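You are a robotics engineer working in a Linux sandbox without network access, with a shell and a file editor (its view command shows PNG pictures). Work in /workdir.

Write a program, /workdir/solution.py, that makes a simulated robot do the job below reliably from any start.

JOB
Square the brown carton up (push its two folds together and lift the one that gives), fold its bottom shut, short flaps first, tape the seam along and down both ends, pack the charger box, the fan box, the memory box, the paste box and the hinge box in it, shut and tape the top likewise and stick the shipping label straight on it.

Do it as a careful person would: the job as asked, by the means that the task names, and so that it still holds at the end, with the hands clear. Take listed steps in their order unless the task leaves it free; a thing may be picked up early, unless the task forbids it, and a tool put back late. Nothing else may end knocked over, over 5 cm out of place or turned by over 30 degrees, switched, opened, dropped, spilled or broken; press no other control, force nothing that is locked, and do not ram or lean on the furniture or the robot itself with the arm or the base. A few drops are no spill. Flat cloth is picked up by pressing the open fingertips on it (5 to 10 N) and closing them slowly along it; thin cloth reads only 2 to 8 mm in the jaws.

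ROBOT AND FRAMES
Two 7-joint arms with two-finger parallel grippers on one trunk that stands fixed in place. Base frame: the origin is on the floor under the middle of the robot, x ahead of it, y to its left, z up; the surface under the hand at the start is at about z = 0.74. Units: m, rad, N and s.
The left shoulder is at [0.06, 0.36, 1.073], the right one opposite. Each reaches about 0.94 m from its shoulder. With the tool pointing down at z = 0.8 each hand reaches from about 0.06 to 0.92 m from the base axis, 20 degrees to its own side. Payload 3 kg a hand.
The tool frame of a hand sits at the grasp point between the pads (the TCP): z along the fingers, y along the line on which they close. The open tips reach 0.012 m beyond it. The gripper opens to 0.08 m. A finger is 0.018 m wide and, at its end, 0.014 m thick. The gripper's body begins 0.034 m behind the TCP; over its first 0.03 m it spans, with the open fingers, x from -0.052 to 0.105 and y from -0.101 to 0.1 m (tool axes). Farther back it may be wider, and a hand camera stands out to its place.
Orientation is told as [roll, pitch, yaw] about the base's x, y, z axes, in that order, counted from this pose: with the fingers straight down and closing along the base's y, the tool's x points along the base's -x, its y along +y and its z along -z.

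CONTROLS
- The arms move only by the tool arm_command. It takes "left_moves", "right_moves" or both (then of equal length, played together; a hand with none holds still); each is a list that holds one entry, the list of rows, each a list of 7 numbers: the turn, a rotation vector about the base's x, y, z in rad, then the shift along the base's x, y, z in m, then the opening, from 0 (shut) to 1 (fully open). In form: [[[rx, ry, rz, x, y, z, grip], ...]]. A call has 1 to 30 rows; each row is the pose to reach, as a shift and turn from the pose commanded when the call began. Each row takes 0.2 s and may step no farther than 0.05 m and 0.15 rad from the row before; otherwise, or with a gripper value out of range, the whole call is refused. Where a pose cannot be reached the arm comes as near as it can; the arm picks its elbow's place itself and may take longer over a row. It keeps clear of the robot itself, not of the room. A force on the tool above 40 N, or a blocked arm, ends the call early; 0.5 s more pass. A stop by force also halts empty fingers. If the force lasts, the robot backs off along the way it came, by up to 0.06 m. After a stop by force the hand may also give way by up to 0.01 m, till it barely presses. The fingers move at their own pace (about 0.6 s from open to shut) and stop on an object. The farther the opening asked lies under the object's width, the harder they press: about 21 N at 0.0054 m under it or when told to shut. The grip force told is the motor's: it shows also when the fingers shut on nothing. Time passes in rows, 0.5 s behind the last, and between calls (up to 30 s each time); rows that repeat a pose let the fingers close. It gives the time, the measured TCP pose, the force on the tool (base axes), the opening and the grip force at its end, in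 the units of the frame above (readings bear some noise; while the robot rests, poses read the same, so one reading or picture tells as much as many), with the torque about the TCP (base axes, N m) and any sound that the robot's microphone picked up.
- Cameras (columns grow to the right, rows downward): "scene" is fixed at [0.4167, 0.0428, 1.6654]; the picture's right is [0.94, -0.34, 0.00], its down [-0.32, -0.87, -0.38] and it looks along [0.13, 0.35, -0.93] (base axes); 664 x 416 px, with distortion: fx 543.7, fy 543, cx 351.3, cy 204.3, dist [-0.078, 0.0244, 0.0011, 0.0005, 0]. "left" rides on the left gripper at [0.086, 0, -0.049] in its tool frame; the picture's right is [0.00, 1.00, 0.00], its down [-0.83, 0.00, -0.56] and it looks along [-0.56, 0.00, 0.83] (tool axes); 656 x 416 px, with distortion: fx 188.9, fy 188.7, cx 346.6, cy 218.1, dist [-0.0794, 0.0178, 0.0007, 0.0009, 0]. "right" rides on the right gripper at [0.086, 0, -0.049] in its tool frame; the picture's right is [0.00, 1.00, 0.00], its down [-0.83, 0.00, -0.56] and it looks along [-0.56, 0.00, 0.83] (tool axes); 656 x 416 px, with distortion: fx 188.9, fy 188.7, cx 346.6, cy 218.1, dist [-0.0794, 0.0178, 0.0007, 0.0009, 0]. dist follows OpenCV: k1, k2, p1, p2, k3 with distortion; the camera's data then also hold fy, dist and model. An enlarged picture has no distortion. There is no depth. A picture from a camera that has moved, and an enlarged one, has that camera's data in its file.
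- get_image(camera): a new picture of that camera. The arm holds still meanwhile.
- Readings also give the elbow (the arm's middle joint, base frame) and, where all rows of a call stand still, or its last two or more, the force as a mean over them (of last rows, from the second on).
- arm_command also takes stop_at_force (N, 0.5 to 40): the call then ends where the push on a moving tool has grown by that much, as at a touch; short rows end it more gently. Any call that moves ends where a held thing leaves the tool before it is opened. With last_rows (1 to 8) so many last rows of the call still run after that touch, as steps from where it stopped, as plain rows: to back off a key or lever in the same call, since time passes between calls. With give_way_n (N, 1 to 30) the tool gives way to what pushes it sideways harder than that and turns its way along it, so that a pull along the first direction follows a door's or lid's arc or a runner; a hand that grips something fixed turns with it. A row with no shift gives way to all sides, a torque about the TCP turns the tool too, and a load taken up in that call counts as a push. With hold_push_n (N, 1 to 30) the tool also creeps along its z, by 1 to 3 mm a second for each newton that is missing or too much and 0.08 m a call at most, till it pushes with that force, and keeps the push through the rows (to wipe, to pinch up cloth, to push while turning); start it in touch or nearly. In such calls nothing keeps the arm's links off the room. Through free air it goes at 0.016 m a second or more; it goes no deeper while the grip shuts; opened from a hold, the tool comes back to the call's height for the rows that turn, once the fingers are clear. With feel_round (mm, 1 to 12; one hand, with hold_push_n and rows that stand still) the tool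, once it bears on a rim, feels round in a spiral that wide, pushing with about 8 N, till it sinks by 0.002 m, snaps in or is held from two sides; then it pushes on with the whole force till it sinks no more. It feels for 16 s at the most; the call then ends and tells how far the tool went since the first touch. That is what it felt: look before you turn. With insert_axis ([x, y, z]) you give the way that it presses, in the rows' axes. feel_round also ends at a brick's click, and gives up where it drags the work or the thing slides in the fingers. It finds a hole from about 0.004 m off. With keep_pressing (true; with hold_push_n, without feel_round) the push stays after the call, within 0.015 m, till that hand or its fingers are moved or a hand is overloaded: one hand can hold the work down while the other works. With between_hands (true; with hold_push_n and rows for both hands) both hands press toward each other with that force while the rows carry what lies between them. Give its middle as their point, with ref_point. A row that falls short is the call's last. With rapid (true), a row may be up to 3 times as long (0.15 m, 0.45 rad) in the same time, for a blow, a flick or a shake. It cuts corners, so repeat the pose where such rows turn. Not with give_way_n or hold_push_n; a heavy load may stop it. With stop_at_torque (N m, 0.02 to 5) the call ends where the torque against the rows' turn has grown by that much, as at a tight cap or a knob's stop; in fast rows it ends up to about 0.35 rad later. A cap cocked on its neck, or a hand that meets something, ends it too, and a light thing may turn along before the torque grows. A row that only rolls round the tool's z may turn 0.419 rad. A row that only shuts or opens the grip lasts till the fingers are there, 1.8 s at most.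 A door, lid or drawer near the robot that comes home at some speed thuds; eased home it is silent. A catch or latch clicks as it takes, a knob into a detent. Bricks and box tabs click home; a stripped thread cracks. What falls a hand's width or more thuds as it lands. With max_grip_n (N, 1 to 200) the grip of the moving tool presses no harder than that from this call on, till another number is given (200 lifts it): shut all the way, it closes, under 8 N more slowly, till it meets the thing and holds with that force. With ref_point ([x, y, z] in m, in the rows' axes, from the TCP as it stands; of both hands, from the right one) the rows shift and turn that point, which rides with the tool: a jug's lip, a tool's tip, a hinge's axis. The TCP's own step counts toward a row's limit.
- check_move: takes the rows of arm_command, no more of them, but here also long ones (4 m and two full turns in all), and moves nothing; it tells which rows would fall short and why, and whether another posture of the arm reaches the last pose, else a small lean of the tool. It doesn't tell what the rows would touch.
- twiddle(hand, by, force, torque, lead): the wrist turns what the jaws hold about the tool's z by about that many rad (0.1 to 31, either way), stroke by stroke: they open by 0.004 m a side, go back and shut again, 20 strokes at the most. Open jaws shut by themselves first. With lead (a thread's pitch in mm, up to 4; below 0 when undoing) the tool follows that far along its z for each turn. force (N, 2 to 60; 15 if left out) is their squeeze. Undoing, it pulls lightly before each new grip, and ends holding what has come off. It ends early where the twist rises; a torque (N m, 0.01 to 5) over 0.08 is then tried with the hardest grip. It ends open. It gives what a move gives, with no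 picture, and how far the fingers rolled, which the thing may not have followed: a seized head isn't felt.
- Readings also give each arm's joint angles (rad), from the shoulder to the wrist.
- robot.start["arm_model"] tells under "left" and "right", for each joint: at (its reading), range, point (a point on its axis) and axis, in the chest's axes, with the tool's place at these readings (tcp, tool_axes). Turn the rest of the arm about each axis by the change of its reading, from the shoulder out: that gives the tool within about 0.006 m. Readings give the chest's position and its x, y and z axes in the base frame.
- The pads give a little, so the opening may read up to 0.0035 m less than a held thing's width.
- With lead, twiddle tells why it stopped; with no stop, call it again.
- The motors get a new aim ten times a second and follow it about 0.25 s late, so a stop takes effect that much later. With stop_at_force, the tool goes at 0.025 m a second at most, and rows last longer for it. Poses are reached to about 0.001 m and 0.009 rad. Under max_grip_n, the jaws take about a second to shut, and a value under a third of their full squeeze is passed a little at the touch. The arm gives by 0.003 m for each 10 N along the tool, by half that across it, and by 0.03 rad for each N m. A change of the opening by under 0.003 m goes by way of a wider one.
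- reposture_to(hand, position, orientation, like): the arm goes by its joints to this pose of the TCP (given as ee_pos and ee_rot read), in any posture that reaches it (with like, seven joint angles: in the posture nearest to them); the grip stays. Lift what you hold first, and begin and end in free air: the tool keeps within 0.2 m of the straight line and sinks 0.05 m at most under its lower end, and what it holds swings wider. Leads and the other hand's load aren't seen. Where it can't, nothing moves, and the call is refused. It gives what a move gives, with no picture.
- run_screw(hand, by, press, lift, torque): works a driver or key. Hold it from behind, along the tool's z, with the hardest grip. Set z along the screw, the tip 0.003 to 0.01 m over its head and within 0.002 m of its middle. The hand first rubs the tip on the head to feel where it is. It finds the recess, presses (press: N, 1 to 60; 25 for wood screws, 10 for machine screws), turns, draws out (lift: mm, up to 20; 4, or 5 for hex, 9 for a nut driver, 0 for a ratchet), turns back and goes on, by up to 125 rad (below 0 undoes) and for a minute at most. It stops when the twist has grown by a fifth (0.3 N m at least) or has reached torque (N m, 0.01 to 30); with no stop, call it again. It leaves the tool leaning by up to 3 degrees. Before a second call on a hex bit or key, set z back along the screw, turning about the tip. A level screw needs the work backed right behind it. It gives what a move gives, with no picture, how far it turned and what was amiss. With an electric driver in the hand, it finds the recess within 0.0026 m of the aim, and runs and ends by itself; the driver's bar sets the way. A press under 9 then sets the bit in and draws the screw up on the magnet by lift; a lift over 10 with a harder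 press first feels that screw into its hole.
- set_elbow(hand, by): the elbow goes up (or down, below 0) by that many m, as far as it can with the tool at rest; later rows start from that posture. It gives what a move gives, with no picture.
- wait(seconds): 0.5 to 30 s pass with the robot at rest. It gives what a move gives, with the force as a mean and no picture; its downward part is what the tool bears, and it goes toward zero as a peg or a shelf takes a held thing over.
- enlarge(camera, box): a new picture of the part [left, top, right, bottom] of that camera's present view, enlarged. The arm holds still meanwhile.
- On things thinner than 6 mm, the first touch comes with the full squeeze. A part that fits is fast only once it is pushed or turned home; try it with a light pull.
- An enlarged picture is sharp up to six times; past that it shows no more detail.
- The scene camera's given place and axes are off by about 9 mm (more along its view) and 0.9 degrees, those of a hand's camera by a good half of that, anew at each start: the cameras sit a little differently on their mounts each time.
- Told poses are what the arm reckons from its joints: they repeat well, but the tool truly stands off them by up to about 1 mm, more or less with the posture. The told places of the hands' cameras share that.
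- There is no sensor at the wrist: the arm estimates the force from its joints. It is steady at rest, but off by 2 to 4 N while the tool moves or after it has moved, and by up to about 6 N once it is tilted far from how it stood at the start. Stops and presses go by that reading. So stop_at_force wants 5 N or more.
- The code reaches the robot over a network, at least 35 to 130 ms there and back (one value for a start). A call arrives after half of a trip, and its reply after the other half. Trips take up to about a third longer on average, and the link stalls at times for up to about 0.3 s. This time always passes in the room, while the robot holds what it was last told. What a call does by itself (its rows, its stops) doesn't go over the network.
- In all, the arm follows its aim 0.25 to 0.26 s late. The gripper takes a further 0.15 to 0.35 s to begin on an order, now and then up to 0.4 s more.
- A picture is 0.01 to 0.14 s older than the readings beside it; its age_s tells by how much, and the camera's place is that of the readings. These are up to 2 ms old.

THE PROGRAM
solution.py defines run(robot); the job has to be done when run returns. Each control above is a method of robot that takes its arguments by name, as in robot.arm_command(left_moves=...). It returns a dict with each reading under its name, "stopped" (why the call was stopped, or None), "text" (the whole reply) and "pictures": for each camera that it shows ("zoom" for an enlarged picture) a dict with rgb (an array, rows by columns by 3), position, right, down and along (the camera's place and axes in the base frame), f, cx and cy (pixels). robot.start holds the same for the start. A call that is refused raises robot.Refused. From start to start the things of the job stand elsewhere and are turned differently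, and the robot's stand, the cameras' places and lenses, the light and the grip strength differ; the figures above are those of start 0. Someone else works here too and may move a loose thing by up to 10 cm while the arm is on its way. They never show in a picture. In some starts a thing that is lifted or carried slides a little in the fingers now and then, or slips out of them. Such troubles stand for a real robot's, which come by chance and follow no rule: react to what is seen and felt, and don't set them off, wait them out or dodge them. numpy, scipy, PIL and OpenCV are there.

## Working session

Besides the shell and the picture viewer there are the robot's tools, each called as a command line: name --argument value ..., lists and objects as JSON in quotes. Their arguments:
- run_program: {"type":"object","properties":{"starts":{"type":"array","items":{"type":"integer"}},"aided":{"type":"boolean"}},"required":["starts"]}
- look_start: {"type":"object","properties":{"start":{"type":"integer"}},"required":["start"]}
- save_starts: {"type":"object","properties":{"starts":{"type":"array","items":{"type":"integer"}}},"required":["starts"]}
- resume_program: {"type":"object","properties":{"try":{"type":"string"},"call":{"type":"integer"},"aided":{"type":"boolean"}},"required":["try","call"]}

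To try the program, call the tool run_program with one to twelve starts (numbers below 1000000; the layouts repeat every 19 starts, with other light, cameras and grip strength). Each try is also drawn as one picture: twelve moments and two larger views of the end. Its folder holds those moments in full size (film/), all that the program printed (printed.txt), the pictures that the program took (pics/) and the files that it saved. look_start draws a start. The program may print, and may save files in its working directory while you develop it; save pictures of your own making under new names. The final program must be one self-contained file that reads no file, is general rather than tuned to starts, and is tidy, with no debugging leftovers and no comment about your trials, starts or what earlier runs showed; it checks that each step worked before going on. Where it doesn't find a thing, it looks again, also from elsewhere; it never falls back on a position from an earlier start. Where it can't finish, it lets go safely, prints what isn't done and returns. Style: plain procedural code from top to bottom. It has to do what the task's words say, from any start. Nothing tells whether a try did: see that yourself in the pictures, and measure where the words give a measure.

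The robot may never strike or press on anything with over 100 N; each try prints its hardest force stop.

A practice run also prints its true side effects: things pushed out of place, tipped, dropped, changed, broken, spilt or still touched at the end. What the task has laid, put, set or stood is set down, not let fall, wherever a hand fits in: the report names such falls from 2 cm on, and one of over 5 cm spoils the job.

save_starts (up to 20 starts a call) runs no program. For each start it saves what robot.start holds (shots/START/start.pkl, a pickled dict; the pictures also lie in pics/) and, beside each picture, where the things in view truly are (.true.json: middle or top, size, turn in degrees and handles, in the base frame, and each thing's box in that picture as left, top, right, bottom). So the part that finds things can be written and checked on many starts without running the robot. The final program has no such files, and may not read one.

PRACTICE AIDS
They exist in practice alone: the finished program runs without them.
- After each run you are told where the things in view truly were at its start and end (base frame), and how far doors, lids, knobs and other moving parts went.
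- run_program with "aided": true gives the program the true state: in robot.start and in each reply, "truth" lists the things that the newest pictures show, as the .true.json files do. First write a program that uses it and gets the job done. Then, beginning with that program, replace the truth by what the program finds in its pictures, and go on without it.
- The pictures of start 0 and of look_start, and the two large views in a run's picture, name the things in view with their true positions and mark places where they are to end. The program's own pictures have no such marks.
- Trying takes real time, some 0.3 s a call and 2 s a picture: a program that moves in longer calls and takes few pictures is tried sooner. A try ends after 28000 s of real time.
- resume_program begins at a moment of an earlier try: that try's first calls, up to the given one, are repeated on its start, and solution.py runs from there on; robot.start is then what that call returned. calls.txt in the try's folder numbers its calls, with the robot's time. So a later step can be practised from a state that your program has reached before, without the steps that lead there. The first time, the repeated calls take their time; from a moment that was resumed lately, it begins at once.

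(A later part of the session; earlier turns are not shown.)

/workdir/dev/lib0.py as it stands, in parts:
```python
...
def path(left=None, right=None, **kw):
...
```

run_program --starts '[176,182,164,165,166,167,168,170,172,190]'

```text
start 176: the program ran to its end; ended at 928 s after 407 calls; force stops 0; side effects: none; picture: runs/082_start176/film.png
truly, at the start (base frame, m): brown carton middle [0.364, 0.233, 0.742], turned -77.0 degrees; charger box middle [0.582, 0.419, 0.755], turned 109.0 degrees; brown carton inside top [0.326, 0.224, 0.818], turned -77.0 degrees; fan box middle [0.623, 0.301, 0.751], turned 170.0 degrees; memory box middle [0.551, 0.234, 0.749], turned -85.0 degrees; paste box middle [0.651, 0.159, 0.752], turned 90.0 degrees; hinge box middle [0.64, 0.059, 0.752], turned 50.0 degrees; shipping label middle [0.411, 0.455, 0.815], turned -92.0 degrees; label feeder middle [0.437, 0.454, 0.777], turned -92.0 degrees; brown carton left top flap middle [0.435, 0.285, 0.748], turned to 0.0 degrees (shut 90.0, open 0.0); brown carton left wall middle [0.357, 0.267, 0.748], turned to 2.0 degrees (shut 90.0, open 0.0); brown carton back wall middle [0.398, 0.087, 0.751], turned to 178.0 degrees (shut 90.0, open 0.0); brown carton right wall middle [0.405, 0.052, 0.744], turned to 2.0 degrees (shut 90.0, open 0.0); brown carton back top flap middle [0.479, 0.105, 0.751], turned to 0.0 degrees (shut 90.0, open 0.0); brown carton back bottom flap middle [0.316, 0.068, 0.751], turned to 0.0 degrees (shut 90.0, open 0.0); brown carton right top flap middle [0.483, 0.07, 0.744], turned to -0.0 degrees (shut 90.0, open 0.0)
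truly, at the end (base frame, m): brown carton middle [0.419, 0.227, 0.787], turned 18.0 degrees; shipping label middle [0.431, 0.19, 0.835], turned -73.0 degrees; brown carton front top flap middle [0.43, 0.19, 0.833], turned to 90.3 degrees (shut 90.0, open 0.0); brown carton back top flap middle [0.455, 0.117, 0.833], turned to 90.3 degrees (shut 90.0, open 0.0); brown carton left top flap middle [0.372, 0.131, 0.829], turned to 90.0 degrees (shut 90.0, open 0.0); brown carton right top flap middle [0.513, 0.176, 0.829], turned to 90.0 degrees (shut 90.0, open 0.0); label feeder middle [0.437, 0.454, 0.777], turned -92.0 degrees; red tape gun middle [0.452, -0.109, 0.769], turned 9.0 degrees; brown carton back wall middle [0.466, 0.08, 0.787], turned to 90.5 degrees (shut 90.0, open 0.0); brown carton left wall middle [0.336, 0.12, 0.787], turned to 89.5 degrees (shut 90.0, open 0.0); brown carton right wall middle [0.549, 0.187, 0.787], turned to 89.5 degrees (shut 90.0, open 0.0)
truly, parts that move: brown carton left top flap turns from 90 (shut) to 0 (open) degrees: 0 at the start, -89.4 to 139 on the way, 90 at the end; brown carton left wall turns from 90 (shut) to 0 (open) degrees: 2 at the start, 2 to 135 on the way, 89.5 at the end; brown carton back wall turns from 90 (shut) to 0 (open) degrees: 178 at the start, 45 to 178 on the way, 90.5 at the end; brown carton right wall turns from 90 (shut) to 0 (open) degrees: 2 at the start, 2 to 135 on the way, 89.5 at the end; brown carton back top flap turns from 90 (shut) to 0 (open) degrees: 0 at the start, -79 to 90.3 on the way, 90.3 at the end; brown carton back bottom flap turns from 90 (shut) to 0 (open) degrees: 0 at the start, -0.7 to 90.3 on the way, 90 at the end; brown carton right top flap turns from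 90 (shut) to 0 (open) degrees: -0 at the start, -90.7 to 146.4 on the way, 90 at the end; brown carton front top flap turns from 90 (shut) to 0 (open) degrees: 0 at the start, -81.8 to 90.3 on the way, 90.3 at the end
The carton is packed, taped and labelled.

start 182: the program ran to its end; ended at 1066 s after 482 calls; force stops 0; side effects: none; picture: runs/082_start182/film.png
truly, at the start (base frame, m): brown carton middle [0.521, 0.248, 0.742], turned -94.0 degrees; charger box middle [0.74, 0.43, 0.755], turned -105.0 degrees; brown carton inside top [0.481, 0.251, 0.818], turned -94.0 degrees; fan box middle [0.718, 0.297, 0.751], turned -64.0 degrees; memory box middle [0.769, 0.174, 0.749], turned -79.0 degrees; paste box middle [0.736, 0.086, 0.752], turned 26.0 degrees; hinge box middle [0.716, 0.016, 0.752], turned -9.0 degrees; shipping label middle [0.587, 0.506, 0.815], turned -104.0 degrees; label feeder middle [0.613, 0.499, 0.777], turned -104.0 degrees; brown carton left wall middle [0.523, 0.283, 0.748], turned to 2.0 degrees (shut 90.0, open 0.0); brown carton left bottom flap middle [0.443, 0.288, 0.748], turned to 0.0 degrees (shut 90.0, open 0.0); brown carton left top flap middle [0.603, 0.277, 0.748], turned to 0.0 degrees (shut 90.0, open 0.0); brown carton back top flap middle [0.593, 0.092, 0.751], turned to 0.0 degrees (shut 90.0, open 0.0); brown carton right top flap middle [0.587, 0.058, 0.744], turned to -0.0 degrees (shut 90.0, open 0.0); brown carton front bottom flap middle [0.437, 0.254, 0.742], turned to 0.0 degrees (shut 90.0, open 0.0); red tape gun middle [0.602, -0.111, 0.769], turned 10.0 degrees
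truly, at the end (base frame, m): brown carton middle [0.504, 0.206, 0.787], turned 13.0 degrees; shipping label middle [0.514, 0.169, 0.835], turned -77.0 degrees; brown carton back top flap middle [0.53, 0.094, 0.833], turned to 90.3 degrees (shut 90.0, open 0.0); brown carton front top flap middle [0.512, 0.169, 0.833], turned to 90.3 degrees (shut 90.0, open 0.0); brown carton left top flap middle [0.449, 0.116, 0.829], turned to 90.0 degrees (shut 90.0, open 0.0); brown carton back wall middle [0.539, 0.057, 0.787], turned to 90.7 degrees (shut 90.0, open 0.0); brown carton right top flap middle [0.593, 0.147, 0.829], turned to 90.0 degrees (shut 90.0, open 0.0); red tape gun middle [0.603, -0.105, 0.769], turned 9.0 degrees; label feeder middle [0.613, 0.499, 0.777], turned -104.0 degrees; brown carton left wall middle [0.412, 0.107, 0.787], turned to 89.3 degrees (shut 90.0, open 0.0); brown carton right wall middle [0.63, 0.156, 0.787], turned to 89.3 degrees (shut 90.0, open 0.0)
truly, parts that move: brown carton left wall turns from 90 (shut) to 0 (open) degrees: 2 at the start, 2 to 135 on the way, 89.3 at the end; brown carton left bottom flap turns from 90 (shut) to 0 (open) degrees: 0 at the start, 0 to 147.9 on the way, 89.7 at the end; brown carton left top flap turns from 90 (shut) to 0 (open) degrees: 0 at the start, -89.9 to 139 on the way, 90 at the end; brown carton back top flap turns from 90 (shut) to 0 (open) degrees: 0 at the start, -80 to 90.3 on the way, 90.3 at the end; brown carton right top flap turns from 90 (shut) to 0 (open) degrees: -0 at the start, -89.9 to 146.4 on the way, 90 at the end; brown carton front bottom flap turns from 90 (shut) to 0 (open) degrees: 0 at the start, -0.2 to 90.3 on the way, 90 at the end; brown carton front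 top flap turns from 90 (shut) to 0 (open) degrees: 0 at the start, -80.7 to 90.3 on the way, 90.3 at the end; brown carton right bottom flap turns from 90 (shut) to 0 (open) degrees: -0 at the start, -0 to 146.3 on the way, 89.7 at the end
Trouble in taping the bottom: the gun does not stay in the fingers.
The left hand could not get clear: stopped in row 1 (right hand): the held thing left the tool; the commanded pose is now the measured one
The carton is packed, taped and labelled.

start 164: the program ran to its end; ended at 1010 s after 439 calls; force stops 0; side effects: none; picture: runs/082_start164/film.png
truly, at the start (base frame, m): charger box middle [0.645, 0.482, 0.755], turned -15.0 degrees; brown carton inside top [0.39, 0.243, 0.818], turned -92.0 degrees; fan box middle [0.632, 0.368, 0.751], turned -165.0 degrees; memory box middle [0.61, 0.126, 0.749], turned 101.0 degrees; paste box middle [0.637, 0.253, 0.752], turned 35.0 degrees; hinge box middle [0.709, 0.04, 0.752], turned 34.0 degrees; shipping label middle [0.426, 0.458, 0.815], turned -84.0 degrees; brown carton back top flap middle [0.508, 0.088, 0.751], turned to 0.0 degrees (shut 90.0, open 0.0); brown carton right top flap middle [0.502, 0.053, 0.744], turned to -0.0 degrees (shut 90.0, open 0.0); brown carton back wall middle [0.424, 0.091, 0.751], turned to 178.0 degrees (shut 90.0, open 0.0); brown carton right wall middle [0.423, 0.056, 0.744], turned to 2.0 degrees (shut 90.0, open 0.0); red tape gun middle [0.502, -0.111, 0.769], turned 10.0 degrees; brown carton right bottom flap middle [0.343, 0.059, 0.744], turned to -0.0 degrees (shut 90.0, open 0.0); brown carton back bottom flap middle [0.34, 0.095, 0.751], turned to 0.0 degrees (shut 90.0, open 0.0); brown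 carton front top flap middle [0.513, 0.238, 0.742], turned to 0.0 degrees (shut 90.0, open 0.0); brown carton left top flap middle [0.511, 0.273, 0.748], turned to 0.0 degrees (shut 90.0, open 0.0)
truly, at the end (base frame, m): brown carton middle [0.45, 0.217, 0.787], turned 18.0 degrees; shipping label middle [0.464, 0.18, 0.835], turned -72.0 degrees; brown carton back top flap middle [0.488, 0.108, 0.833], turned to 90.3 degrees (shut 90.0, open 0.0); brown carton left top flap middle [0.405, 0.121, 0.829], turned to 90.0 degrees (shut 90.0, open 0.0); brown carton front top flap middle [0.462, 0.181, 0.833], turned to 90.3 degrees (shut 90.0, open 0.0); brown carton back wall middle [0.5, 0.071, 0.787], turned to 90.5 degrees (shut 90.0, open 0.0); label feeder middle [0.452, 0.461, 0.777], turned -84.0 degrees; brown carton right top flap middle [0.545, 0.167, 0.829], turned to 90.0 degrees (shut 90.0, open 0.0); red tape gun middle [0.502, -0.108, 0.769], turned 10.0 degrees; brown carton left wall middle [0.369, 0.109, 0.787], turned to 89.5 degrees (shut 90.0, open 0.0); brown carton right wall middle [0.581, 0.179, 0.787], turned to 89.5 degrees (shut 90.0, open 0.0)
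truly, parts that move: brown carton back top flap turns from 90 (shut) to 0 (open) degrees: 0 at the start, -80.9 to 90.3 on the way, 90.3 at the end; brown carton right top flap turns from 90 (shut) to 0 (open) degrees: -0 at the start, -90.2 to 146.4 on the way, 90 at the end; brown carton back wall turns from 90 (shut) to 0 (open) degrees: 178 at the start, 45 to 178 on the way, 90.5 at the end; brown carton right wall turns from 90 (shut) to 0 (open) degrees: 2 at the start, 2 to 135 on the way, 89.5 at the end; brown carton right bottom flap turns from 90 (shut) to 0 (open) degrees: -0 at the start, -0 to 151.5 on the way, 89.7 at the end; brown carton back bottom flap turns from 90 (shut) to 0 (open) degrees: 0 at the start, -0.4 to 90.3 on the way, 90 at the end; brown carton front top flap turns from 90 (shut) to 0 (open) degrees: 0 at the start, -80.8 to 90.3 on the way, 90.3 at the end; brown carton left top flap turns from 90 (shut) to 0 (open) degrees: 0 at the start, -90.4 to 139 on the way, 90 at the end
Trouble in packing the fan box: the fan box is not where it should be.
The carton is packed, taped and labelled.

start 165: the program ran to its end; ended at 936 s after 409 calls; force stops 0; side effects: none; picture: runs/082_start165/film.png
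truly, at the start (base frame, m): brown carton middle [0.477, 0.163, 0.742], turned -69.0 degrees; charger box middle [0.714, 0.407, 0.755], turned -72.0 degrees; brown carton inside top [0.44, 0.149, 0.818], turned -69.0 degrees; fan box middle [0.739, 0.223, 0.751], turned -98.0 degrees; memory box middle [0.667, 0.14, 0.749], turned -83.0 degrees; paste box middle [0.739, 0.103, 0.752], turned -70.0 degrees; hinge box middle [0.735, -0.014, 0.752], turned 29.0 degrees; shipping label middle [0.48, 0.459, 0.815], turned -92.0 degrees; red tape gun middle [0.552, -0.161, 0.769], turned 10.0 degrees; brown carton back top flap middle [0.609, 0.054, 0.751], turned to 0.0 degrees (shut 90.0, open 0.0); brown carton back wall middle [0.531, 0.024, 0.751], turned to 178.0 degrees (shut 90.0, open 0.0); label feeder middle [0.506, 0.458, 0.777], turned -92.0 degrees; brown carton right bottom flap middle [0.47, -0.038, 0.744], turned to -0.0 degrees (shut 90.0, open 0.0); red plug middle [0.578, -0.311, 0.745], turned -90.0 degrees; brown carton back bottom flap middle [0.453, -0.007, 0.751], turned to 0.0 degrees (shut 90.0, open 0.0); red plug middle [0.578, -0.373, 0.745], turned -90.0 degrees
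truly, at the end (base frame, m): brown carton middle [0.479, 0.181, 0.787], turned 13.0 degrees; shipping label middle [0.488, 0.142, 0.835], turned -77.0 degrees; brown carton front top flap middle [0.487, 0.144, 0.833], turned to 90.3 degrees (shut 90.0, open 0.0); brown carton back top flap middle [0.505, 0.069, 0.833], turned to 90.3 degrees (shut 90.0, open 0.0); brown carton right top flap middle [0.568, 0.122, 0.829], turned to 90.0 degrees (shut 90.0, open 0.0); brown carton left top flap middle [0.425, 0.09, 0.829], turned to 90.0 degrees (shut 90.0, open 0.0); brown carton back wall middle [0.514, 0.031, 0.787], turned to 90.5 degrees (shut 90.0, open 0.0); red tape gun middle [0.551, -0.16, 0.769], turned 10.0 degrees; label feeder middle [0.506, 0.458, 0.777], turned -92.0 degrees; brown carton right wall middle [0.605, 0.131, 0.787], turned to 89.5 degrees (shut 90.0, open 0.0); brown carton left wall middle [0.387, 0.081, 0.787], turned to 89.5 degrees (shut 90.0, open 0.0)
truly, parts that move: brown carton back top flap turns from 90 (shut) to 0 (open) degrees: 0 at the start, -81.5 to 90.3 on the way, 90.3 at the end; brown carton back wall turns from 90 (shut) to 0 (open) degrees: 178 at the start, 45 to 178 on the way, 90.5 at the end; brown carton right bottom flap turns from 90 (shut) to 0 (open) degrees: -0 at the start, -0 to 153.1 on the way, 89.7 at the end; brown carton back bottom flap turns from 90 (shut) to 0 (open) degrees: 0 at the start, -0.4 to 90.3 on the way, 90 at the end; brown carton left top flap turns from 90 (shut) to 0 (open) degrees: 0 at the start, -90.1 to 139.2 on the way, 90 at the end; brown carton left wall turns from 90 (shut) to 0 (open) degrees: 2 at the start, 2 to 135 on the way, 89.5 at the end; brown carton front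 top flap turns from 90 (shut) to 0 (open) degrees: 0 at the start, -80.7 to 90.3 on the way, 90.3 at the end; brown carton left bottom flap turns from 90 (shut) to 0 (open) degrees: 0 at the start, 0 to 149.2 on the way, 89.7 at the end
The carton is packed, taped and labelled.

start 166: the program ran to its end; ended at 1137 s after 529 calls; force stops 0; side effects: none; picture: runs/082_start166/film.png
truly, at the start (base frame, m): charger box middle [0.713, 0.407, 0.755], turned -103.0 degrees; brown carton inside top [0.473, 0.265, 0.818], turned -90.0 degrees; fan box middle [0.735, 0.283, 0.751], turned 148.0 degrees; memory box middle [0.698, 0.185, 0.749], turned -89.0 degrees; paste box middle [0.698, 0.1, 0.752], turned -2.0 degrees; hinge box middle [0.715, 0.028, 0.752], turned 21.0 degrees; shipping label middle [0.523, 0.49, 0.815], turned -90.0 degrees; red tape gun middle [0.552, -0.111, 0.769], turned 10.0 degrees; brown carton back wall middle [0.513, 0.115, 0.751], turned to 178.0 degrees (shut 90.0, open 0.0); brown carton back top flap middle [0.597, 0.115, 0.751], turned to 0.0 degrees (shut 90.0, open 0.0); brown carton right bottom flap middle [0.433, 0.08, 0.744], turned to -0.0 degrees (shut 90.0, open 0.0); brown carton back bottom flap middle [0.429, 0.115, 0.751], turned to 0.0 degrees (shut 90.0, open 0.0); brown carton left bottom flap middle [0.433, 0.3, 0.748], turned to 0.0 degrees (shut 90.0, open 0.0); brown carton front bottom flap middle [0.429, 0.265, 0.742], turned to 0.0 degrees (shut 90.0, open 0.0); brown carton left wall middle [0.513, 0.3, 0.748], turned to 2.0 degrees (shut 90.0, open 0.0); label feeder middle [0.549, 0.49, 0.777], turned -90.0 degrees
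truly, at the end (base frame, m): brown carton middle [0.472, 0.22, 0.787], turned 13.0 degrees; shipping label middle [0.482, 0.182, 0.835], turned -77.0 degrees; brown carton back top flap middle [0.499, 0.107, 0.833], turned to 90.3 degrees (shut 90.0, open 0.0); brown carton left top flap middle [0.418, 0.129, 0.829], turned to 90.0 degrees (shut 90.0, open 0.0); brown carton front top flap middle [0.481, 0.183, 0.833], turned to 90.3 degrees (shut 90.0, open 0.0); brown carton back wall middle [0.507, 0.07, 0.787], turned to 90.5 degrees (shut 90.0, open 0.0); brown carton right top flap middle [0.562, 0.161, 0.829], turned to 90.0 degrees (shut 90.0, open 0.0); label feeder middle [0.549, 0.49, 0.777], turned -90.0 degrees; red tape gun middle [0.555, -0.11, 0.769], turned 10.0 degrees; brown carton left wall middle [0.381, 0.12, 0.787], turned to 89.5 degrees (shut 90.0, open 0.0); brown carton right wall middle [0.599, 0.17, 0.787], turned to 89.5 degrees (shut 90.0, open 0.0)
truly, parts that move: brown carton back wall turns from 90 (shut) to 0 (open) degrees: 178 at the start, 45 to 178 on the way, 90.5 at the end; brown carton back top flap turns from 90 (shut) to 0 (open) degrees: 0 at the start, -80.9 to 90.3 on the way, 90.3 at the end; brown carton right bottom flap turns from 90 (shut) to 0 (open) degrees: -0 at the start, -0 to 147 on the way, 89.7 at the end; brown carton back bottom flap turns from 90 (shut) to 0 (open) degrees: 0 at the start, -0.4 to 90.3 on the way, 90 at the end; brown carton left bottom flap turns from 90 (shut) to 0 (open) degrees: 0 at the start, 0 to 149.1 on the way, 89.7 at the end; brown carton front bottom flap turns from 90 (shut) to 0 (open) degrees: 0 at the start, -0.1 to 90.3 on the way, 90 at the end; brown carton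 left wall turns from 90 (shut) to 0 (open) degrees: 2 at the start, 2 to 135 on the way, 89.5 at the end; brown carton left top flap turns from 90 (shut) to 0 (open) degrees: 0 at the start, -89.7 to 139 on the way, 90 at the end
Trouble in packing the charger box: the fingers meet something at the charger box.
Trouble in packing the fan box: stopped (left hand): the held thing left the tool; the commanded pose is now the measured one.
Trouble in taping the top: the gun is not where it should be.
The carton is packed, taped and labelled.

start 167: the program ran to its end; ended at 944 s after 410 calls; force stops 0; side effects: none; picture: runs/082_start167/film.png
truly, at the start (base frame, m): brown carton middle [0.516, 0.147, 0.742], turned -112.0 degrees; charger box middle [0.734, 0.406, 0.755], turned 30.0 degrees; brown carton inside top [0.479, 0.162, 0.818], turned -112.0 degrees; fan box middle [0.739, 0.249, 0.751], turned 142.0 degrees; memory box middle [0.719, 0.146, 0.749], turned 80.0 degrees; paste box middle [0.737, 0.062, 0.752], turned -5.0 degrees; hinge box middle [0.643, 0.0, 0.752], turned 90.0 degrees; shipping label middle [0.53, 0.407, 0.815], turned -84.0 degrees; label feeder middle [0.556, 0.409, 0.777], turned -84.0 degrees; brown carton back top flap middle [0.537, -0.023, 0.751], turned to 0.0 degrees (shut 90.0, open 0.0); brown carton back wall middle [0.46, 0.009, 0.751], turned to 178.0 degrees (shut 90.0, open 0.0); brown carton right top flap middle [0.52, -0.054, 0.744], turned to -0.0 degrees (shut 90.0, open 0.0); brown carton right wall middle [0.446, -0.024, 0.744], turned to 2.0 degrees (shut 90.0, open 0.0); red tape gun middle [0.552, -0.161, 0.769], turned 10.0 degrees; brown carton back bottom flap middle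 [0.382, 0.04, 0.751], turned to 0.0 degrees (shut 90.0, open 0.0); brown carton right bottom flap middle [0.372, 0.006, 0.744], turned to -0.0 degrees (shut 90.0, open 0.0)
truly, at the end (base frame, m): brown carton middle [0.475, 0.198, 0.787], turned 13.0 degrees; shipping label middle [0.487, 0.16, 0.835], turned -77.0 degrees; brown carton front top flap middle [0.484, 0.16, 0.833], turned to 90.3 degrees (shut 90.0, open 0.0); brown carton back top flap middle [0.502, 0.085, 0.833], turned to 90.3 degrees (shut 90.0, open 0.0); brown carton right top flap middle [0.565, 0.138, 0.829], turned to 90.0 degrees (shut 90.0, open 0.0); brown carton left top flap middle [0.421, 0.107, 0.829], turned to 90.0 degrees (shut 90.0, open 0.0); brown carton back wall middle [0.511, 0.048, 0.787], turned to 90.8 degrees (shut 90.0, open 0.0); label feeder middle [0.556, 0.409, 0.777], turned -84.0 degrees; red tape gun middle [0.556, -0.158, 0.769], turned 10.0 degrees; brown carton right wall middle [0.602, 0.147, 0.787], turned to 89.2 degrees (shut 90.0, open 0.0); brown carton left wall middle [0.384, 0.098, 0.787], turned to 89.2 degrees (shut 90.0, open 0.0)
truly, parts that move: brown carton back top flap turns from 90 (shut) to 0 (open) degrees: 0 at the start, -81.1 to 90.3 on the way, 90.3 at the end; brown carton back wall turns from 90 (shut) to 0 (open) degrees: 178 at the start, 45 to 178 on the way, 90.8 at the end; brown carton right top flap turns from 90 (shut) to 0 (open) degrees: -0 at the start, -89.7 to 146.5 on the way, 90 at the end; brown carton right wall turns from 90 (shut) to 0 (open) degrees: 2 at the start, 2 to 135 on the way, 89.2 at the end; brown carton back bottom flap turns from 90 (shut) to 0 (open) degrees: 0 at the start, -0.3 to 90.3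 on the way, 90 at the end; brown carton right bottom flap turns from 90 (shut) to 0 (open) degrees: -0 at the start, -0 to 148.1 on the way, 89.7 at the end; brown carton left bottom flap turns from 90 (shut) to 0 (open) degrees: 0 at the start, 0 to 158.1 on the way, 89.7 at the end; brown carton left wall turns from 90 (shut) to 0 (open) degrees: 2 at the start, 2 to 135 on the way, 89.2 at the end
The carton is packed, taped and labelled.

start 168: the program ran to its end; ended at 957 s after 407 calls; force stops 0; side effects: none; picture: runs/082_start168/film.png
truly, at the start (base frame, m): brown carton middle [0.463, 0.265, 0.742], turned -90.0 degrees; charger box middle [0.657, 0.416, 0.755], turned -121.0 degrees; brown carton inside top [0.423, 0.265, 0.818], turned -90.0 degrees; fan box middle [0.648, 0.285, 0.751], turned -88.0 degrees; memory box middle [0.633, 0.174, 0.749], turned -121.0 degrees; paste box middle [0.648, 0.1, 0.752], turned -2.0 degrees; hinge box middle [0.648, 0.035, 0.752], turned 0.0 degrees; shipping label middle [0.473, 0.49, 0.815], turned -90.0 degrees; label feeder middle [0.499, 0.49, 0.777], turned -90.0 degrees; red tape gun middle [0.502, -0.111, 0.769], turned 10.0 degrees; brown carton left wall middle [0.463, 0.3, 0.748], turned to 2.0 degrees (shut 90.0, open 0.0); brown carton right wall middle [0.463, 0.08, 0.744], turned to 2.0 degrees (shut 90.0, open 0.0); brown carton left bottom flap middle [0.383, 0.3, 0.748], turned to 0.0 degrees (shut 90.0, open 0.0); brown carton back wall middle [0.463, 0.115, 0.751], turned to 178.0 degrees (shut 90.0, open 0.0); brown carton right top flap middle [0.543, 0.08, 0.744], turned to -0.0 degrees (shut 90.0, open 0.0); brown carton left top flap middle [0.543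, 0.3, 0.748], turned to 0.0 degrees (shut 90.0, open 0.0)
truly, at the end (base frame, m): brown carton middle [0.462, 0.211, 0.787], turned 18.0 degrees; shipping label middle [0.477, 0.175, 0.835], turned -72.0 degrees; brown carton back top flap middle [0.5, 0.102, 0.833], turned to 90.3 degrees (shut 90.0, open 0.0); brown carton left top flap middle [0.417, 0.115, 0.829], turned to 90.0 degrees (shut 90.0, open 0.0); brown carton front top flap middle [0.474, 0.175, 0.833], turned to 90.3 degrees (shut 90.0, open 0.0); brown carton back wall middle [0.512, 0.066, 0.787], turned to 90.7 degrees (shut 90.0, open 0.0); brown carton left wall middle [0.381, 0.103, 0.787], turned to 89.3 degrees (shut 90.0, open 0.0); red tape gun middle [0.503, -0.108, 0.769], turned 10.0 degrees; brown carton right top flap middle [0.557, 0.161, 0.829], turned to 90.0 degrees (shut 90.0, open 0.0); label feeder middle [0.498, 0.49, 0.777], turned -90.0 degrees; brown carton right wall middle [0.593, 0.173, 0.787], turned to 89.3 degrees (shut 90.0, open 0.0)
truly, parts that move: brown carton left wall turns from 90 (shut) to 0 (open) degrees: 2 at the start, 2 to 135 on the way, 89.3 at the end; brown carton right wall turns from 90 (shut) to 0 (open) degrees: 2 at the start, 2 to 135 on the way, 89.3 at the end; brown carton left bottom flap turns from 90 (shut) to 0 (open) degrees: 0 at the start, 0 to 150 on the way, 89.7 at the end; brown carton back wall turns from 90 (shut) to 0 (open) degrees: 178 at the start, 45 to 178 on the way, 90.7 at the end; brown carton right top flap turns from 90 (shut) to 0 (open) degrees: -0 at the start, -90.2 to 146.5 on the way, 90 at the end; brown carton left top flap turns from 90 (shut) to 0 (open) degrees: 0 at the start, -89.9 to 139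 on the way, 90 at the end; brown carton front bottom flap turns from 90 (shut) to 0 (open) degrees: 0 at the start, -0.7 to 90.4 on the way, 90 at the end; brown carton front top flap turns from 90 (shut) to 0 (open) degrees: 0 at the start, -81.1 to 90.3 on the way, 90.3 at the end
The carton is packed, taped and labelled.

start 170: the program ran to its end; ended at 1247 s after 555 calls; force stops 0; side effects: none; picture: runs/082_start170/film.png
truly, at the start (base frame, m): brown carton middle [0.476, 0.174, 0.742], turned -90.0 degrees; charger box middle [0.766, 0.393, 0.755], turned -170.0 degrees; brown carton inside top [0.437, 0.174, 0.818], turned -90.0 degrees; fan box middle [0.644, 0.364, 0.751], turned -16.0 degrees; memory box middle [0.758, 0.194, 0.749], turned -109.0 degrees; paste box middle [0.666, 0.11, 0.752], turned 22.0 degrees; hinge box middle [0.751, -0.029, 0.752], turned 10.0 degrees; shipping label middle [0.508, 0.45, 0.815], turned -88.0 degrees; brown carton right wall middle [0.476, -0.011, 0.744], turned to 2.0 degrees (shut 90.0, open 0.0); brown carton back wall middle [0.476, 0.024, 0.751], turned to 178.0 degrees (shut 90.0, open 0.0); brown carton back top flap middle [0.56, 0.024, 0.751], turned to 0.0 degrees (shut 90.0, open 0.0); brown carton right bottom flap middle [0.396, -0.011, 0.744], turned to -0.0 degrees (shut 90.0, open 0.0); red tape gun middle [0.552, -0.161, 0.769], turned 10.0 degrees; brown carton back bottom flap middle [0.392, 0.024, 0.751], turned to 0.0 degrees (shut 90.0, open 0.0); label feeder middle [0.534, 0.451, 0.777], turned -88.0 degrees; brown carton front top flap middle [0.56, 0.174, 0.742], turned to 0.0 degrees (shut 90.0, open 0.0)
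truly, at the end (base frame, m): brown carton middle [0.469, 0.193, 0.787], turned 12.0 degrees; shipping label middle [0.478, 0.154, 0.835], turned -78.0 degrees; brown carton front top flap middle [0.477, 0.156, 0.833], turned to 90.3 degrees (shut 90.0, open 0.0); brown carton back top flap middle [0.495, 0.081, 0.833], turned to 90.3 degrees (shut 90.0, open 0.0); brown carton right top flap middle [0.558, 0.134, 0.829], turned to 90.0 degrees (shut 90.0, open 0.0); brown carton left top flap middle [0.414, 0.102, 0.829], turned to 90.0 degrees (shut 90.0, open 0.0); brown carton back wall middle [0.504, 0.043, 0.787], turned to 90.7 degrees (shut 90.0, open 0.0); red tape gun middle [0.555, -0.159, 0.769], turned 10.0 degrees; label feeder middle [0.534, 0.451, 0.777], turned -88.0 degrees; brown carton left wall middle [0.377, 0.094, 0.787], turned to 89.3 degrees (shut 90.0, open 0.0)
truly, parts that move: brown carton right wall turns from 90 (shut) to 0 (open) degrees: 2 at the start, 2 to 135 on the way, 89.3 at the end; brown carton back wall turns from 90 (shut) to 0 (open) degrees: 178 at the start, 45 to 178 on the way, 90.7 at the end; brown carton back top flap turns from 90 (shut) to 0 (open) degrees: 0 at the start, -81.1 to 90.3 on the way, 90.3 at the end; brown carton right bottom flap turns from 90 (shut) to 0 (open) degrees: -0 at the start, -0 to 151.3 on the way, 89.7 at the end; brown carton back bottom flap turns from 90 (shut) to 0 (open) degrees: 0 at the start, -0.1 to 90.4 on the way, 90 at the end; brown carton front top flap turns from 90 (shut) to 0 (open) degrees: 0 at the start, -80.6 to 90.3 on the way, 90.3 at the end; brown carton left wall turns from 90 (shut) to 0 (open) degrees: 2 at the start, 2 to 135 on the way, 89.3 at the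 end; brown carton left bottom flap turns from 90 (shut) to 0 (open) degrees: 0 at the start, 0 to 148 on the way, 89.7 at the end
Trouble in taping the bottom: the gun does not stay in the fingers.
The left hand could not get clear: stopped in row 1 (right hand): the held thing left the tool; the commanded pose is now the measured one
Trouble in taping the top: the gun is not where it should be.
The carton is packed, taped and labelled.

start 172: the program ran to its end; ended at 916 s after 402 calls; force stops 0; side effects: none; picture: runs/082_start172/film.png
truly, at the start (base frame, m): charger box middle [0.722, 0.395, 0.755], turned 28.0 degrees; brown carton inside top [0.473, 0.215, 0.818], turned -90.0 degrees; fan box middle [0.698, 0.235, 0.751], turned -88.0 degrees; memory box middle [0.698, 0.135, 0.749], turned -89.0 degrees; paste box middle [0.659, 0.029, 0.752], turned -92.0 degrees; hinge box middle [0.731, -0.008, 0.752], turned -15.0 degrees; shipping label middle [0.523, 0.44, 0.815], turned -90.0 degrees; brown carton back top flap middle [0.597, 0.065, 0.751], turned to 0.0 degrees (shut 90.0, open 0.0); brown carton right top flap middle [0.593, 0.03, 0.744], turned to -0.0 degrees (shut 90.0, open 0.0); brown carton back wall middle [0.513, 0.065, 0.751], turned to 178.0 degrees (shut 90.0, open 0.0); brown carton right wall middle [0.513, 0.03, 0.744], turned to 2.0 degrees (shut 90.0, open 0.0); red tape gun middle [0.552, -0.161, 0.769], turned 10.0 degrees; brown carton right bottom flap middle [0.433, 0.03, 0.744], turned to -0.0 degrees (shut 90.0, open 0.0); brown carton back bottom flap middle [0.429, 0.065, 0.751], turned to 0.0 degrees (shut 90.0, open 0.0); label feeder middle [0.549, 0.44, 0.777], turned -90.0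 degrees; brown carton left bottom flap middle [0.433, 0.25, 0.748], turned to 0.0 degrees (shut 90.0, open 0.0)
truly, at the end (base frame, m): brown carton middle [0.476, 0.2, 0.787], turned 13.0 degrees; shipping label middle [0.489, 0.162, 0.835], turned -76.0 degrees; brown carton front top flap middle [0.485, 0.162, 0.833], turned to 90.3 degrees (shut 90.0, open 0.0); brown carton back top flap middle [0.505, 0.088, 0.833], turned to 90.3 degrees (shut 90.0, open 0.0); brown carton right top flap middle [0.567, 0.142, 0.829], turned to 90.2 degrees (shut 90.0, open 0.0); brown carton left top flap middle [0.423, 0.109, 0.829], turned to 90.8 degrees (shut 90.0, open 0.0); brown carton back wall middle [0.514, 0.051, 0.787], turned to 91.1 degrees (shut 90.0, open 0.0); red tape gun middle [0.55, -0.158, 0.769], turned 9.0 degrees; label feeder middle [0.549, 0.44, 0.777], turned -90.0 degrees; brown carton right wall middle [0.604, 0.151, 0.787], turned to 88.9 degrees (shut 90.0, open 0.0); brown carton left wall middle [0.386, 0.099, 0.787], turned to 88.9 degrees (shut 90.0, open 0.0)
truly, parts that move: brown carton back top flap turns from 90 (shut) to 0 (open) degrees: 0 at the start, -81.2 to 90.4 on the way, 90.3 at the end; brown carton right top flap turns from 90 (shut) to 0 (open) degrees: -0 at the start, -90.1 to 146.5 on the way, 90.2 at the end; brown carton back wall turns from 90 (shut) to 0 (open) degrees: 178 at the start, 45 to 178 on the way, 91.1 at the end; brown carton right wall turns from 90 (shut) to 0 (open) degrees: 2 at the start, 2 to 135 on the way, 88.9 at the end; brown carton right bottom flap turns from 90 (shut) to 0 (open) degrees: -0 at the start, -0 to 149.9 on the way, 89.7 at the end; brown carton back bottom flap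 turns from 90 (shut) to 0 (open) degrees: 0 at the start, -0.2 to 90.3 on the way, 90 at the end; brown carton left bottom flap turns from 90 (shut) to 0 (open) degrees: 0 at the start, 0 to 150.6 on the way, 89.7 at the end; brown carton left wall turns from 90 (shut) to 0 (open) degrees: 2 at the start, 2 to 135 on the way, 88.9 at the end
The carton is packed, taped and labelled.

start 190: the program ran to its end; ended at 1144 s after 528 calls; force stops 0; side effects: none; picture: runs/082_start190/film.png
truly, at the start (base frame, m): charger box middle [0.693, 0.482, 0.755], turned -118.0 degrees; brown carton inside top [0.461, 0.328, 0.818], turned -86.0 degrees; fan box middle [0.666, 0.35, 0.751], turned -119.0 degrees; memory box middle [0.695, 0.254, 0.749], turned -87.0 degrees; paste box middle [0.771, 0.342, 0.752], turned 101.0 degrees; hinge box middle [0.692, 0.128, 0.752], turned -57.0 degrees; shipping label middle [0.421, 0.53, 0.815], turned -75.0 degrees; brown carton back wall middle [0.51, 0.181, 0.751], turned to 178.0 degrees (shut 90.0, open 0.0); brown carton back top flap middle [0.594, 0.187, 0.751], turned to 0.0 degrees (shut 90.0, open 0.0); red tape gun middle [0.552, -0.061, 0.769], turned 10.0 degrees; brown carton back bottom flap middle [0.426, 0.176, 0.751], turned to 0.0 degrees (shut 90.0, open 0.0); label feeder middle [0.446, 0.537, 0.777], turned -75.0 degrees; brown carton left bottom flap middle [0.418, 0.361, 0.748], turned to 0.0 degrees (shut 90.0, open 0.0); brown carton front bottom flap middle [0.417, 0.325, 0.742], turned to 0.0 degrees (shut 90.0, open 0.0); brown carton left wall middle [0.498, 0.366, 0.748], turned to 2.0 degrees (shut 90.0, open 0.0); brown carton left top flap middle [0.578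, 0.371, 0.748], turned to 0.0 degrees (shut 90.0, open 0.0)
truly, at the end (base frame, m): brown carton middle [0.467, 0.253, 0.787], turned 16.0 degrees; shipping label middle [0.479, 0.215, 0.836], turned -75.0 degrees; brown carton back top flap middle [0.5, 0.142, 0.833], turned to 90.3 degrees (shut 90.0, open 0.0); brown carton front top flap middle [0.477, 0.216, 0.833], turned to 90.3 degrees (shut 90.0, open 0.0); brown carton left top flap middle [0.418, 0.159, 0.829], turned to 90.0 degrees (shut 90.0, open 0.0); brown carton back wall middle [0.51, 0.105, 0.787], turned to 90.9 degrees (shut 90.0, open 0.0); brown carton right top flap middle [0.56, 0.198, 0.829], turned to 90.0 degrees (shut 90.0, open 0.0); red tape gun middle [0.553, -0.057, 0.769], turned 9.0 degrees; label feeder middle [0.446, 0.537, 0.777], turned -75.0 degrees; brown carton left wall middle [0.381, 0.148, 0.787], turned to 89.1 degrees (shut 90.0, open 0.0); brown carton right wall middle [0.596, 0.209, 0.787], turned to 89.1 degrees (shut 90.0, open 0.0)
truly, parts that move: brown carton back wall turns from 90 (shut) to 0 (open) degrees: 178 at the start, 45 to 178 on the way, 90.9 at the end; brown carton back top flap turns from 90 (shut) to 0 (open) degrees: 0 at the start, -80 to 90.3 on the way, 90.3 at the end; brown carton back bottom flap turns from 90 (shut) to 0 (open) degrees: 0 at the start, -0.5 to 90.4 on the way, 90 at the end; brown carton left bottom flap turns from 90 (shut) to 0 (open) degrees: 0 at the start, 0 to 149.8 on the way, 89.7 at the end; brown carton front bottom flap turns from 90 (shut) to 0 (open) degrees: 0 at the start, -0.3 to 90.4 on the way, 90 at the end; brown carton left wall turns from 90 (shut) to 0 (open) degrees: 2 at the start,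 2 to 135 on the way, 89.1 at the end; brown carton left top flap turns from 90 (shut) to 0 (open) degrees: 0 at the start, -89.6 to 147.4 on the way, 90 at the end; brown carton front top flap turns from 90 (shut) to 0 (open) degrees: 0 at the start, -80.9 to 90.3 on the way, 90.3 at the end
Trouble in taping the bottom: the tape does not take on an end wall.
Trouble in packing the fan box: stopped in row 7 (left hand): the held thing left the tool; the commanded pose is now the measured one.
Trouble in taping the top: stopped in row 9 (right hand): the held thing left the tool; the commanded pose is now the measured one.
The carton is packed, taped and labelled.
```

```bash
cd /workdir; cp solution.py /tmp/solution_082.py; cp -r dev/sol /tmp/sol_082; ls runs/082_start190/film; ls runs/082_start190/pics/*.png | xargs -n1 basename | tr '\n' ' '; python3 -c "
from PIL import Image; print(Image.open('runs/082_start190/film.png').size)"; cat dev/mont.py
```

```text
00_0s.png
01_45s.png
02_90s.png
03_154s.png
04_192s.png
05_262s.png
06_365s.png
07_452s.png
08_558s.png
09_694s.png
10_986s.png
11_1144s.png
000_left.png 000_right.png 000_scene.png 004_left.png 005_right.png 010_left.png 011_right.png 016_left.png 017_right.png 022_left.png 023_right.png 028_left.png 029_right.png 036_left.png 037_right.png 058_left.png 059_right.png 062_left.png 063_right.png 074_left.png 075_right.png 087_left.png 088_right.png 100_left.png 101_right.png 113_left.png 114_right.png 120_right.png 143_right.png 154_left.png 155_right.png 161_right.png 194_right.png 199_left.png 200_right.png 203_left.png 204_right.png 215_left.png 216_right.png 227_left.png 228_right.png 239_left.png 240_right.png 251_left.png 252_right.png 258_left.png 275_left.png 276_right.png 283_left.png 298_left.png 299_right.png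 305_left.png 320_left.png 321_right.png 327_left.png 341_left.png 342_right.png 348_left.png 362_left.png 363_right.png 370_left.png 385_left.png 386_right.png 396_left.png 397_right.png 408_left.png 409_right.png 420_left.png 421_right.png 431_left.png 432_right.png 439_right.png 453_left.png 454_right.png 458_left.png 459_right.png 463_left.png 464_right.png 468_left.png 469_right.png 476_right.png 488_right.png 493_left.png 494_right.png 500_right.png 531_right.png 536_left.png 537_right.png 539_left.png 540_right.png 544_left.png 545_right.png 552_left.png 557_left.png 575_left.png 576_right.png (1280, 1000)
import sys,cv2,numpy as np,glob,os
# usage: mont.py out cols scale files...  (hand pictures are turned upright with suffix :r)
out,cols,sc=sys.argv[1],int(sys.argv[2]),float(sys.argv[3])
ims=[]
for f in sys.argv[4:]:
    r=f.endswith(':r'); f=f[:-2] if r else f
    for g in sorted(glob.glob(f)):
        i=cv2.imread(g)
        if r: i=i[::-1,::-1]
        W,H=int(664*sc),int(416*sc); k=min(W/i.shape[1],H/i.shape[0])
        i=cv2.resize(i,None,fx=k,fy=k,interpolation=cv2.INTER_AREA if k<1 else cv2.INTER_CUBIC)
        c=np.zeros((H,W,3),np.uint8); c[:i.shape[0],:i.shape[1]]=i[:H,:W]
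        cv2.putText(c,os.path.basename(g)[:-4],(3,14),0,0.5,(0,0,0),3);cv2.putText(c,os.path.basename(g)[:-4],(3,14),0,0.5,(0,255,255),1)
        ims.append(c)
while len(ims)%cols: ims.append(ims[0]*0)
cv2.imwrite(out,np.vstack([np.hstack(ims[k:k+cols]) for k in range(0,len(ims),cols)]))
```

View /workdir/runs/082_start190/film.png

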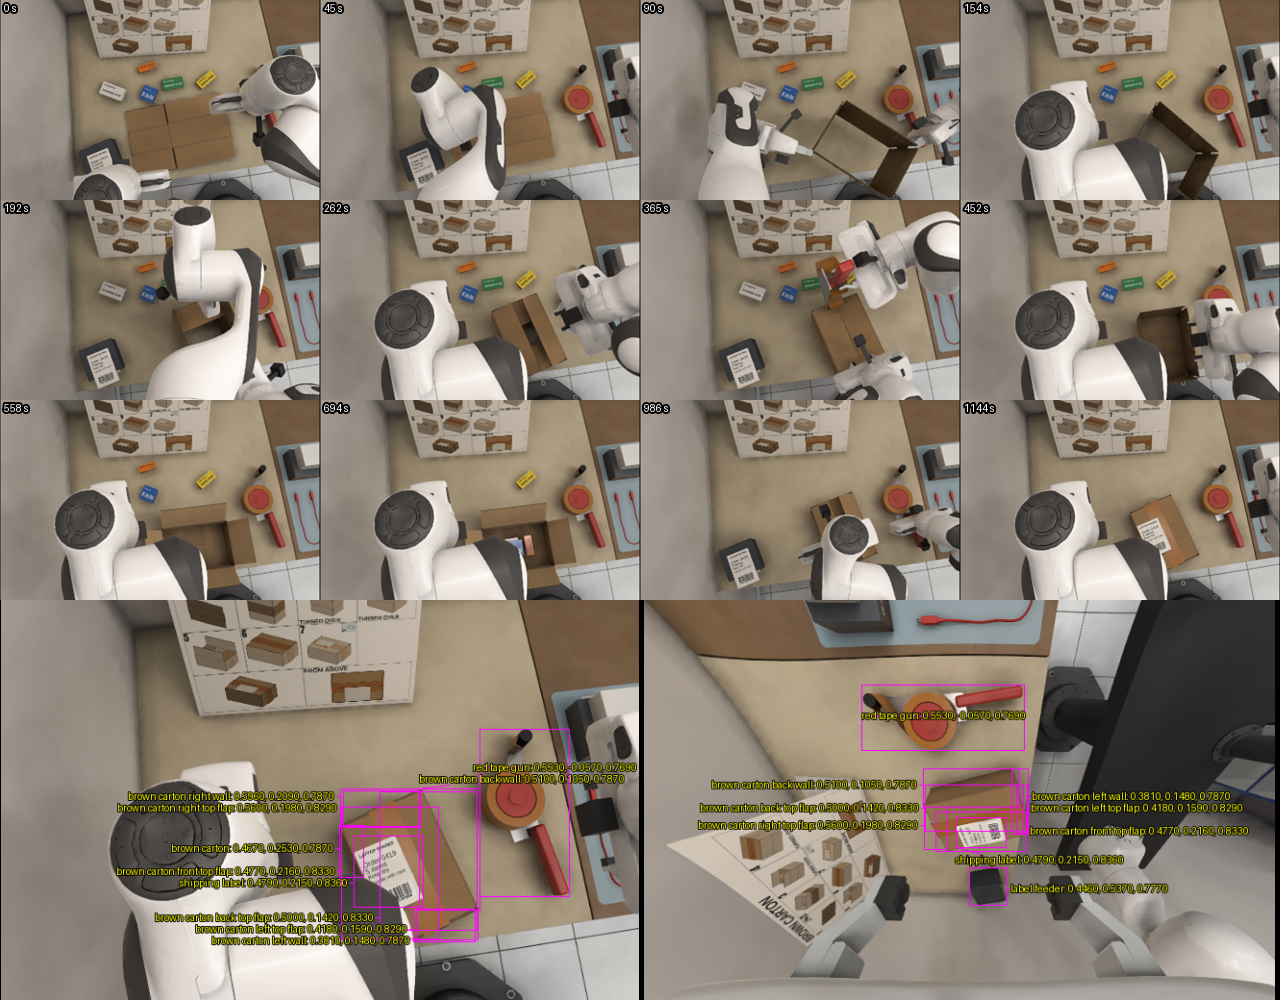

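```bash
cd /workdir; cat > /tmp/ends.py <<'E'
import glob,cv2,numpy as np,os
S=[176,182,164,165,166,167,168,170,172,190]
def tag(i,t): cv2.putText(i,t,(3,16),0,.55,(0,0,0),3); cv2.putText(i,t,(3,16),0,.55,(0,255,255),1); return i
def sheet(ims,cols,out):
    while len(ims)%cols: ims.append(ims[0]*0)
    cv2.imwrite(out,np.vstack([np.hstack(ims[k:k+cols]) for k in range(0,len(ims),cols)]))
def crop(f,s): return tag(cv2.resize(cv2.imread(f)[60:340,190:500],(340,307),interpolation=cv2.INTER_CUBIC),f"{s} {os.path.basename(f)[:-4]}")
E,B,P=[],[],[]
for s in S:
    fs=sorted(glob.glob(f'runs/082_start{s}/pics/*_*.png')); n=lambda f:int(os.path.basename(f)[:3]); N={n(f) for f in fs}
    single=[f for f in fs if n(f) and n(f)+1 not in N and n(f)-1 not in N]
    first_left=[f for f in single if 'left' in f][0]
    gun1=[f for f in single if 'right' in f and n(f)<n(first_left)][-1]
    gun2=[f for f in single if 'right' in f and n(f)>n(first_left)][0]
    last_pick=[f for f in single if 'left' in f and n(f)<n(gun2)][-1]
    B.append(crop([f for f in fs if n(f)>n(gun1) and 'left' in f][0],s))
    P.append(crop([f for f in fs if n(f)>n(last_pick) and 'left' in f][1],s))
    E.append(crop([f for f in fs if 'left' in f][-1],s))
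sheet(B+P,5,'/tmp/bp.png'); sheet(E,5,'/tmp/e.png')
E
python3 /tmp/ends.py
```

```text
(no output)
```

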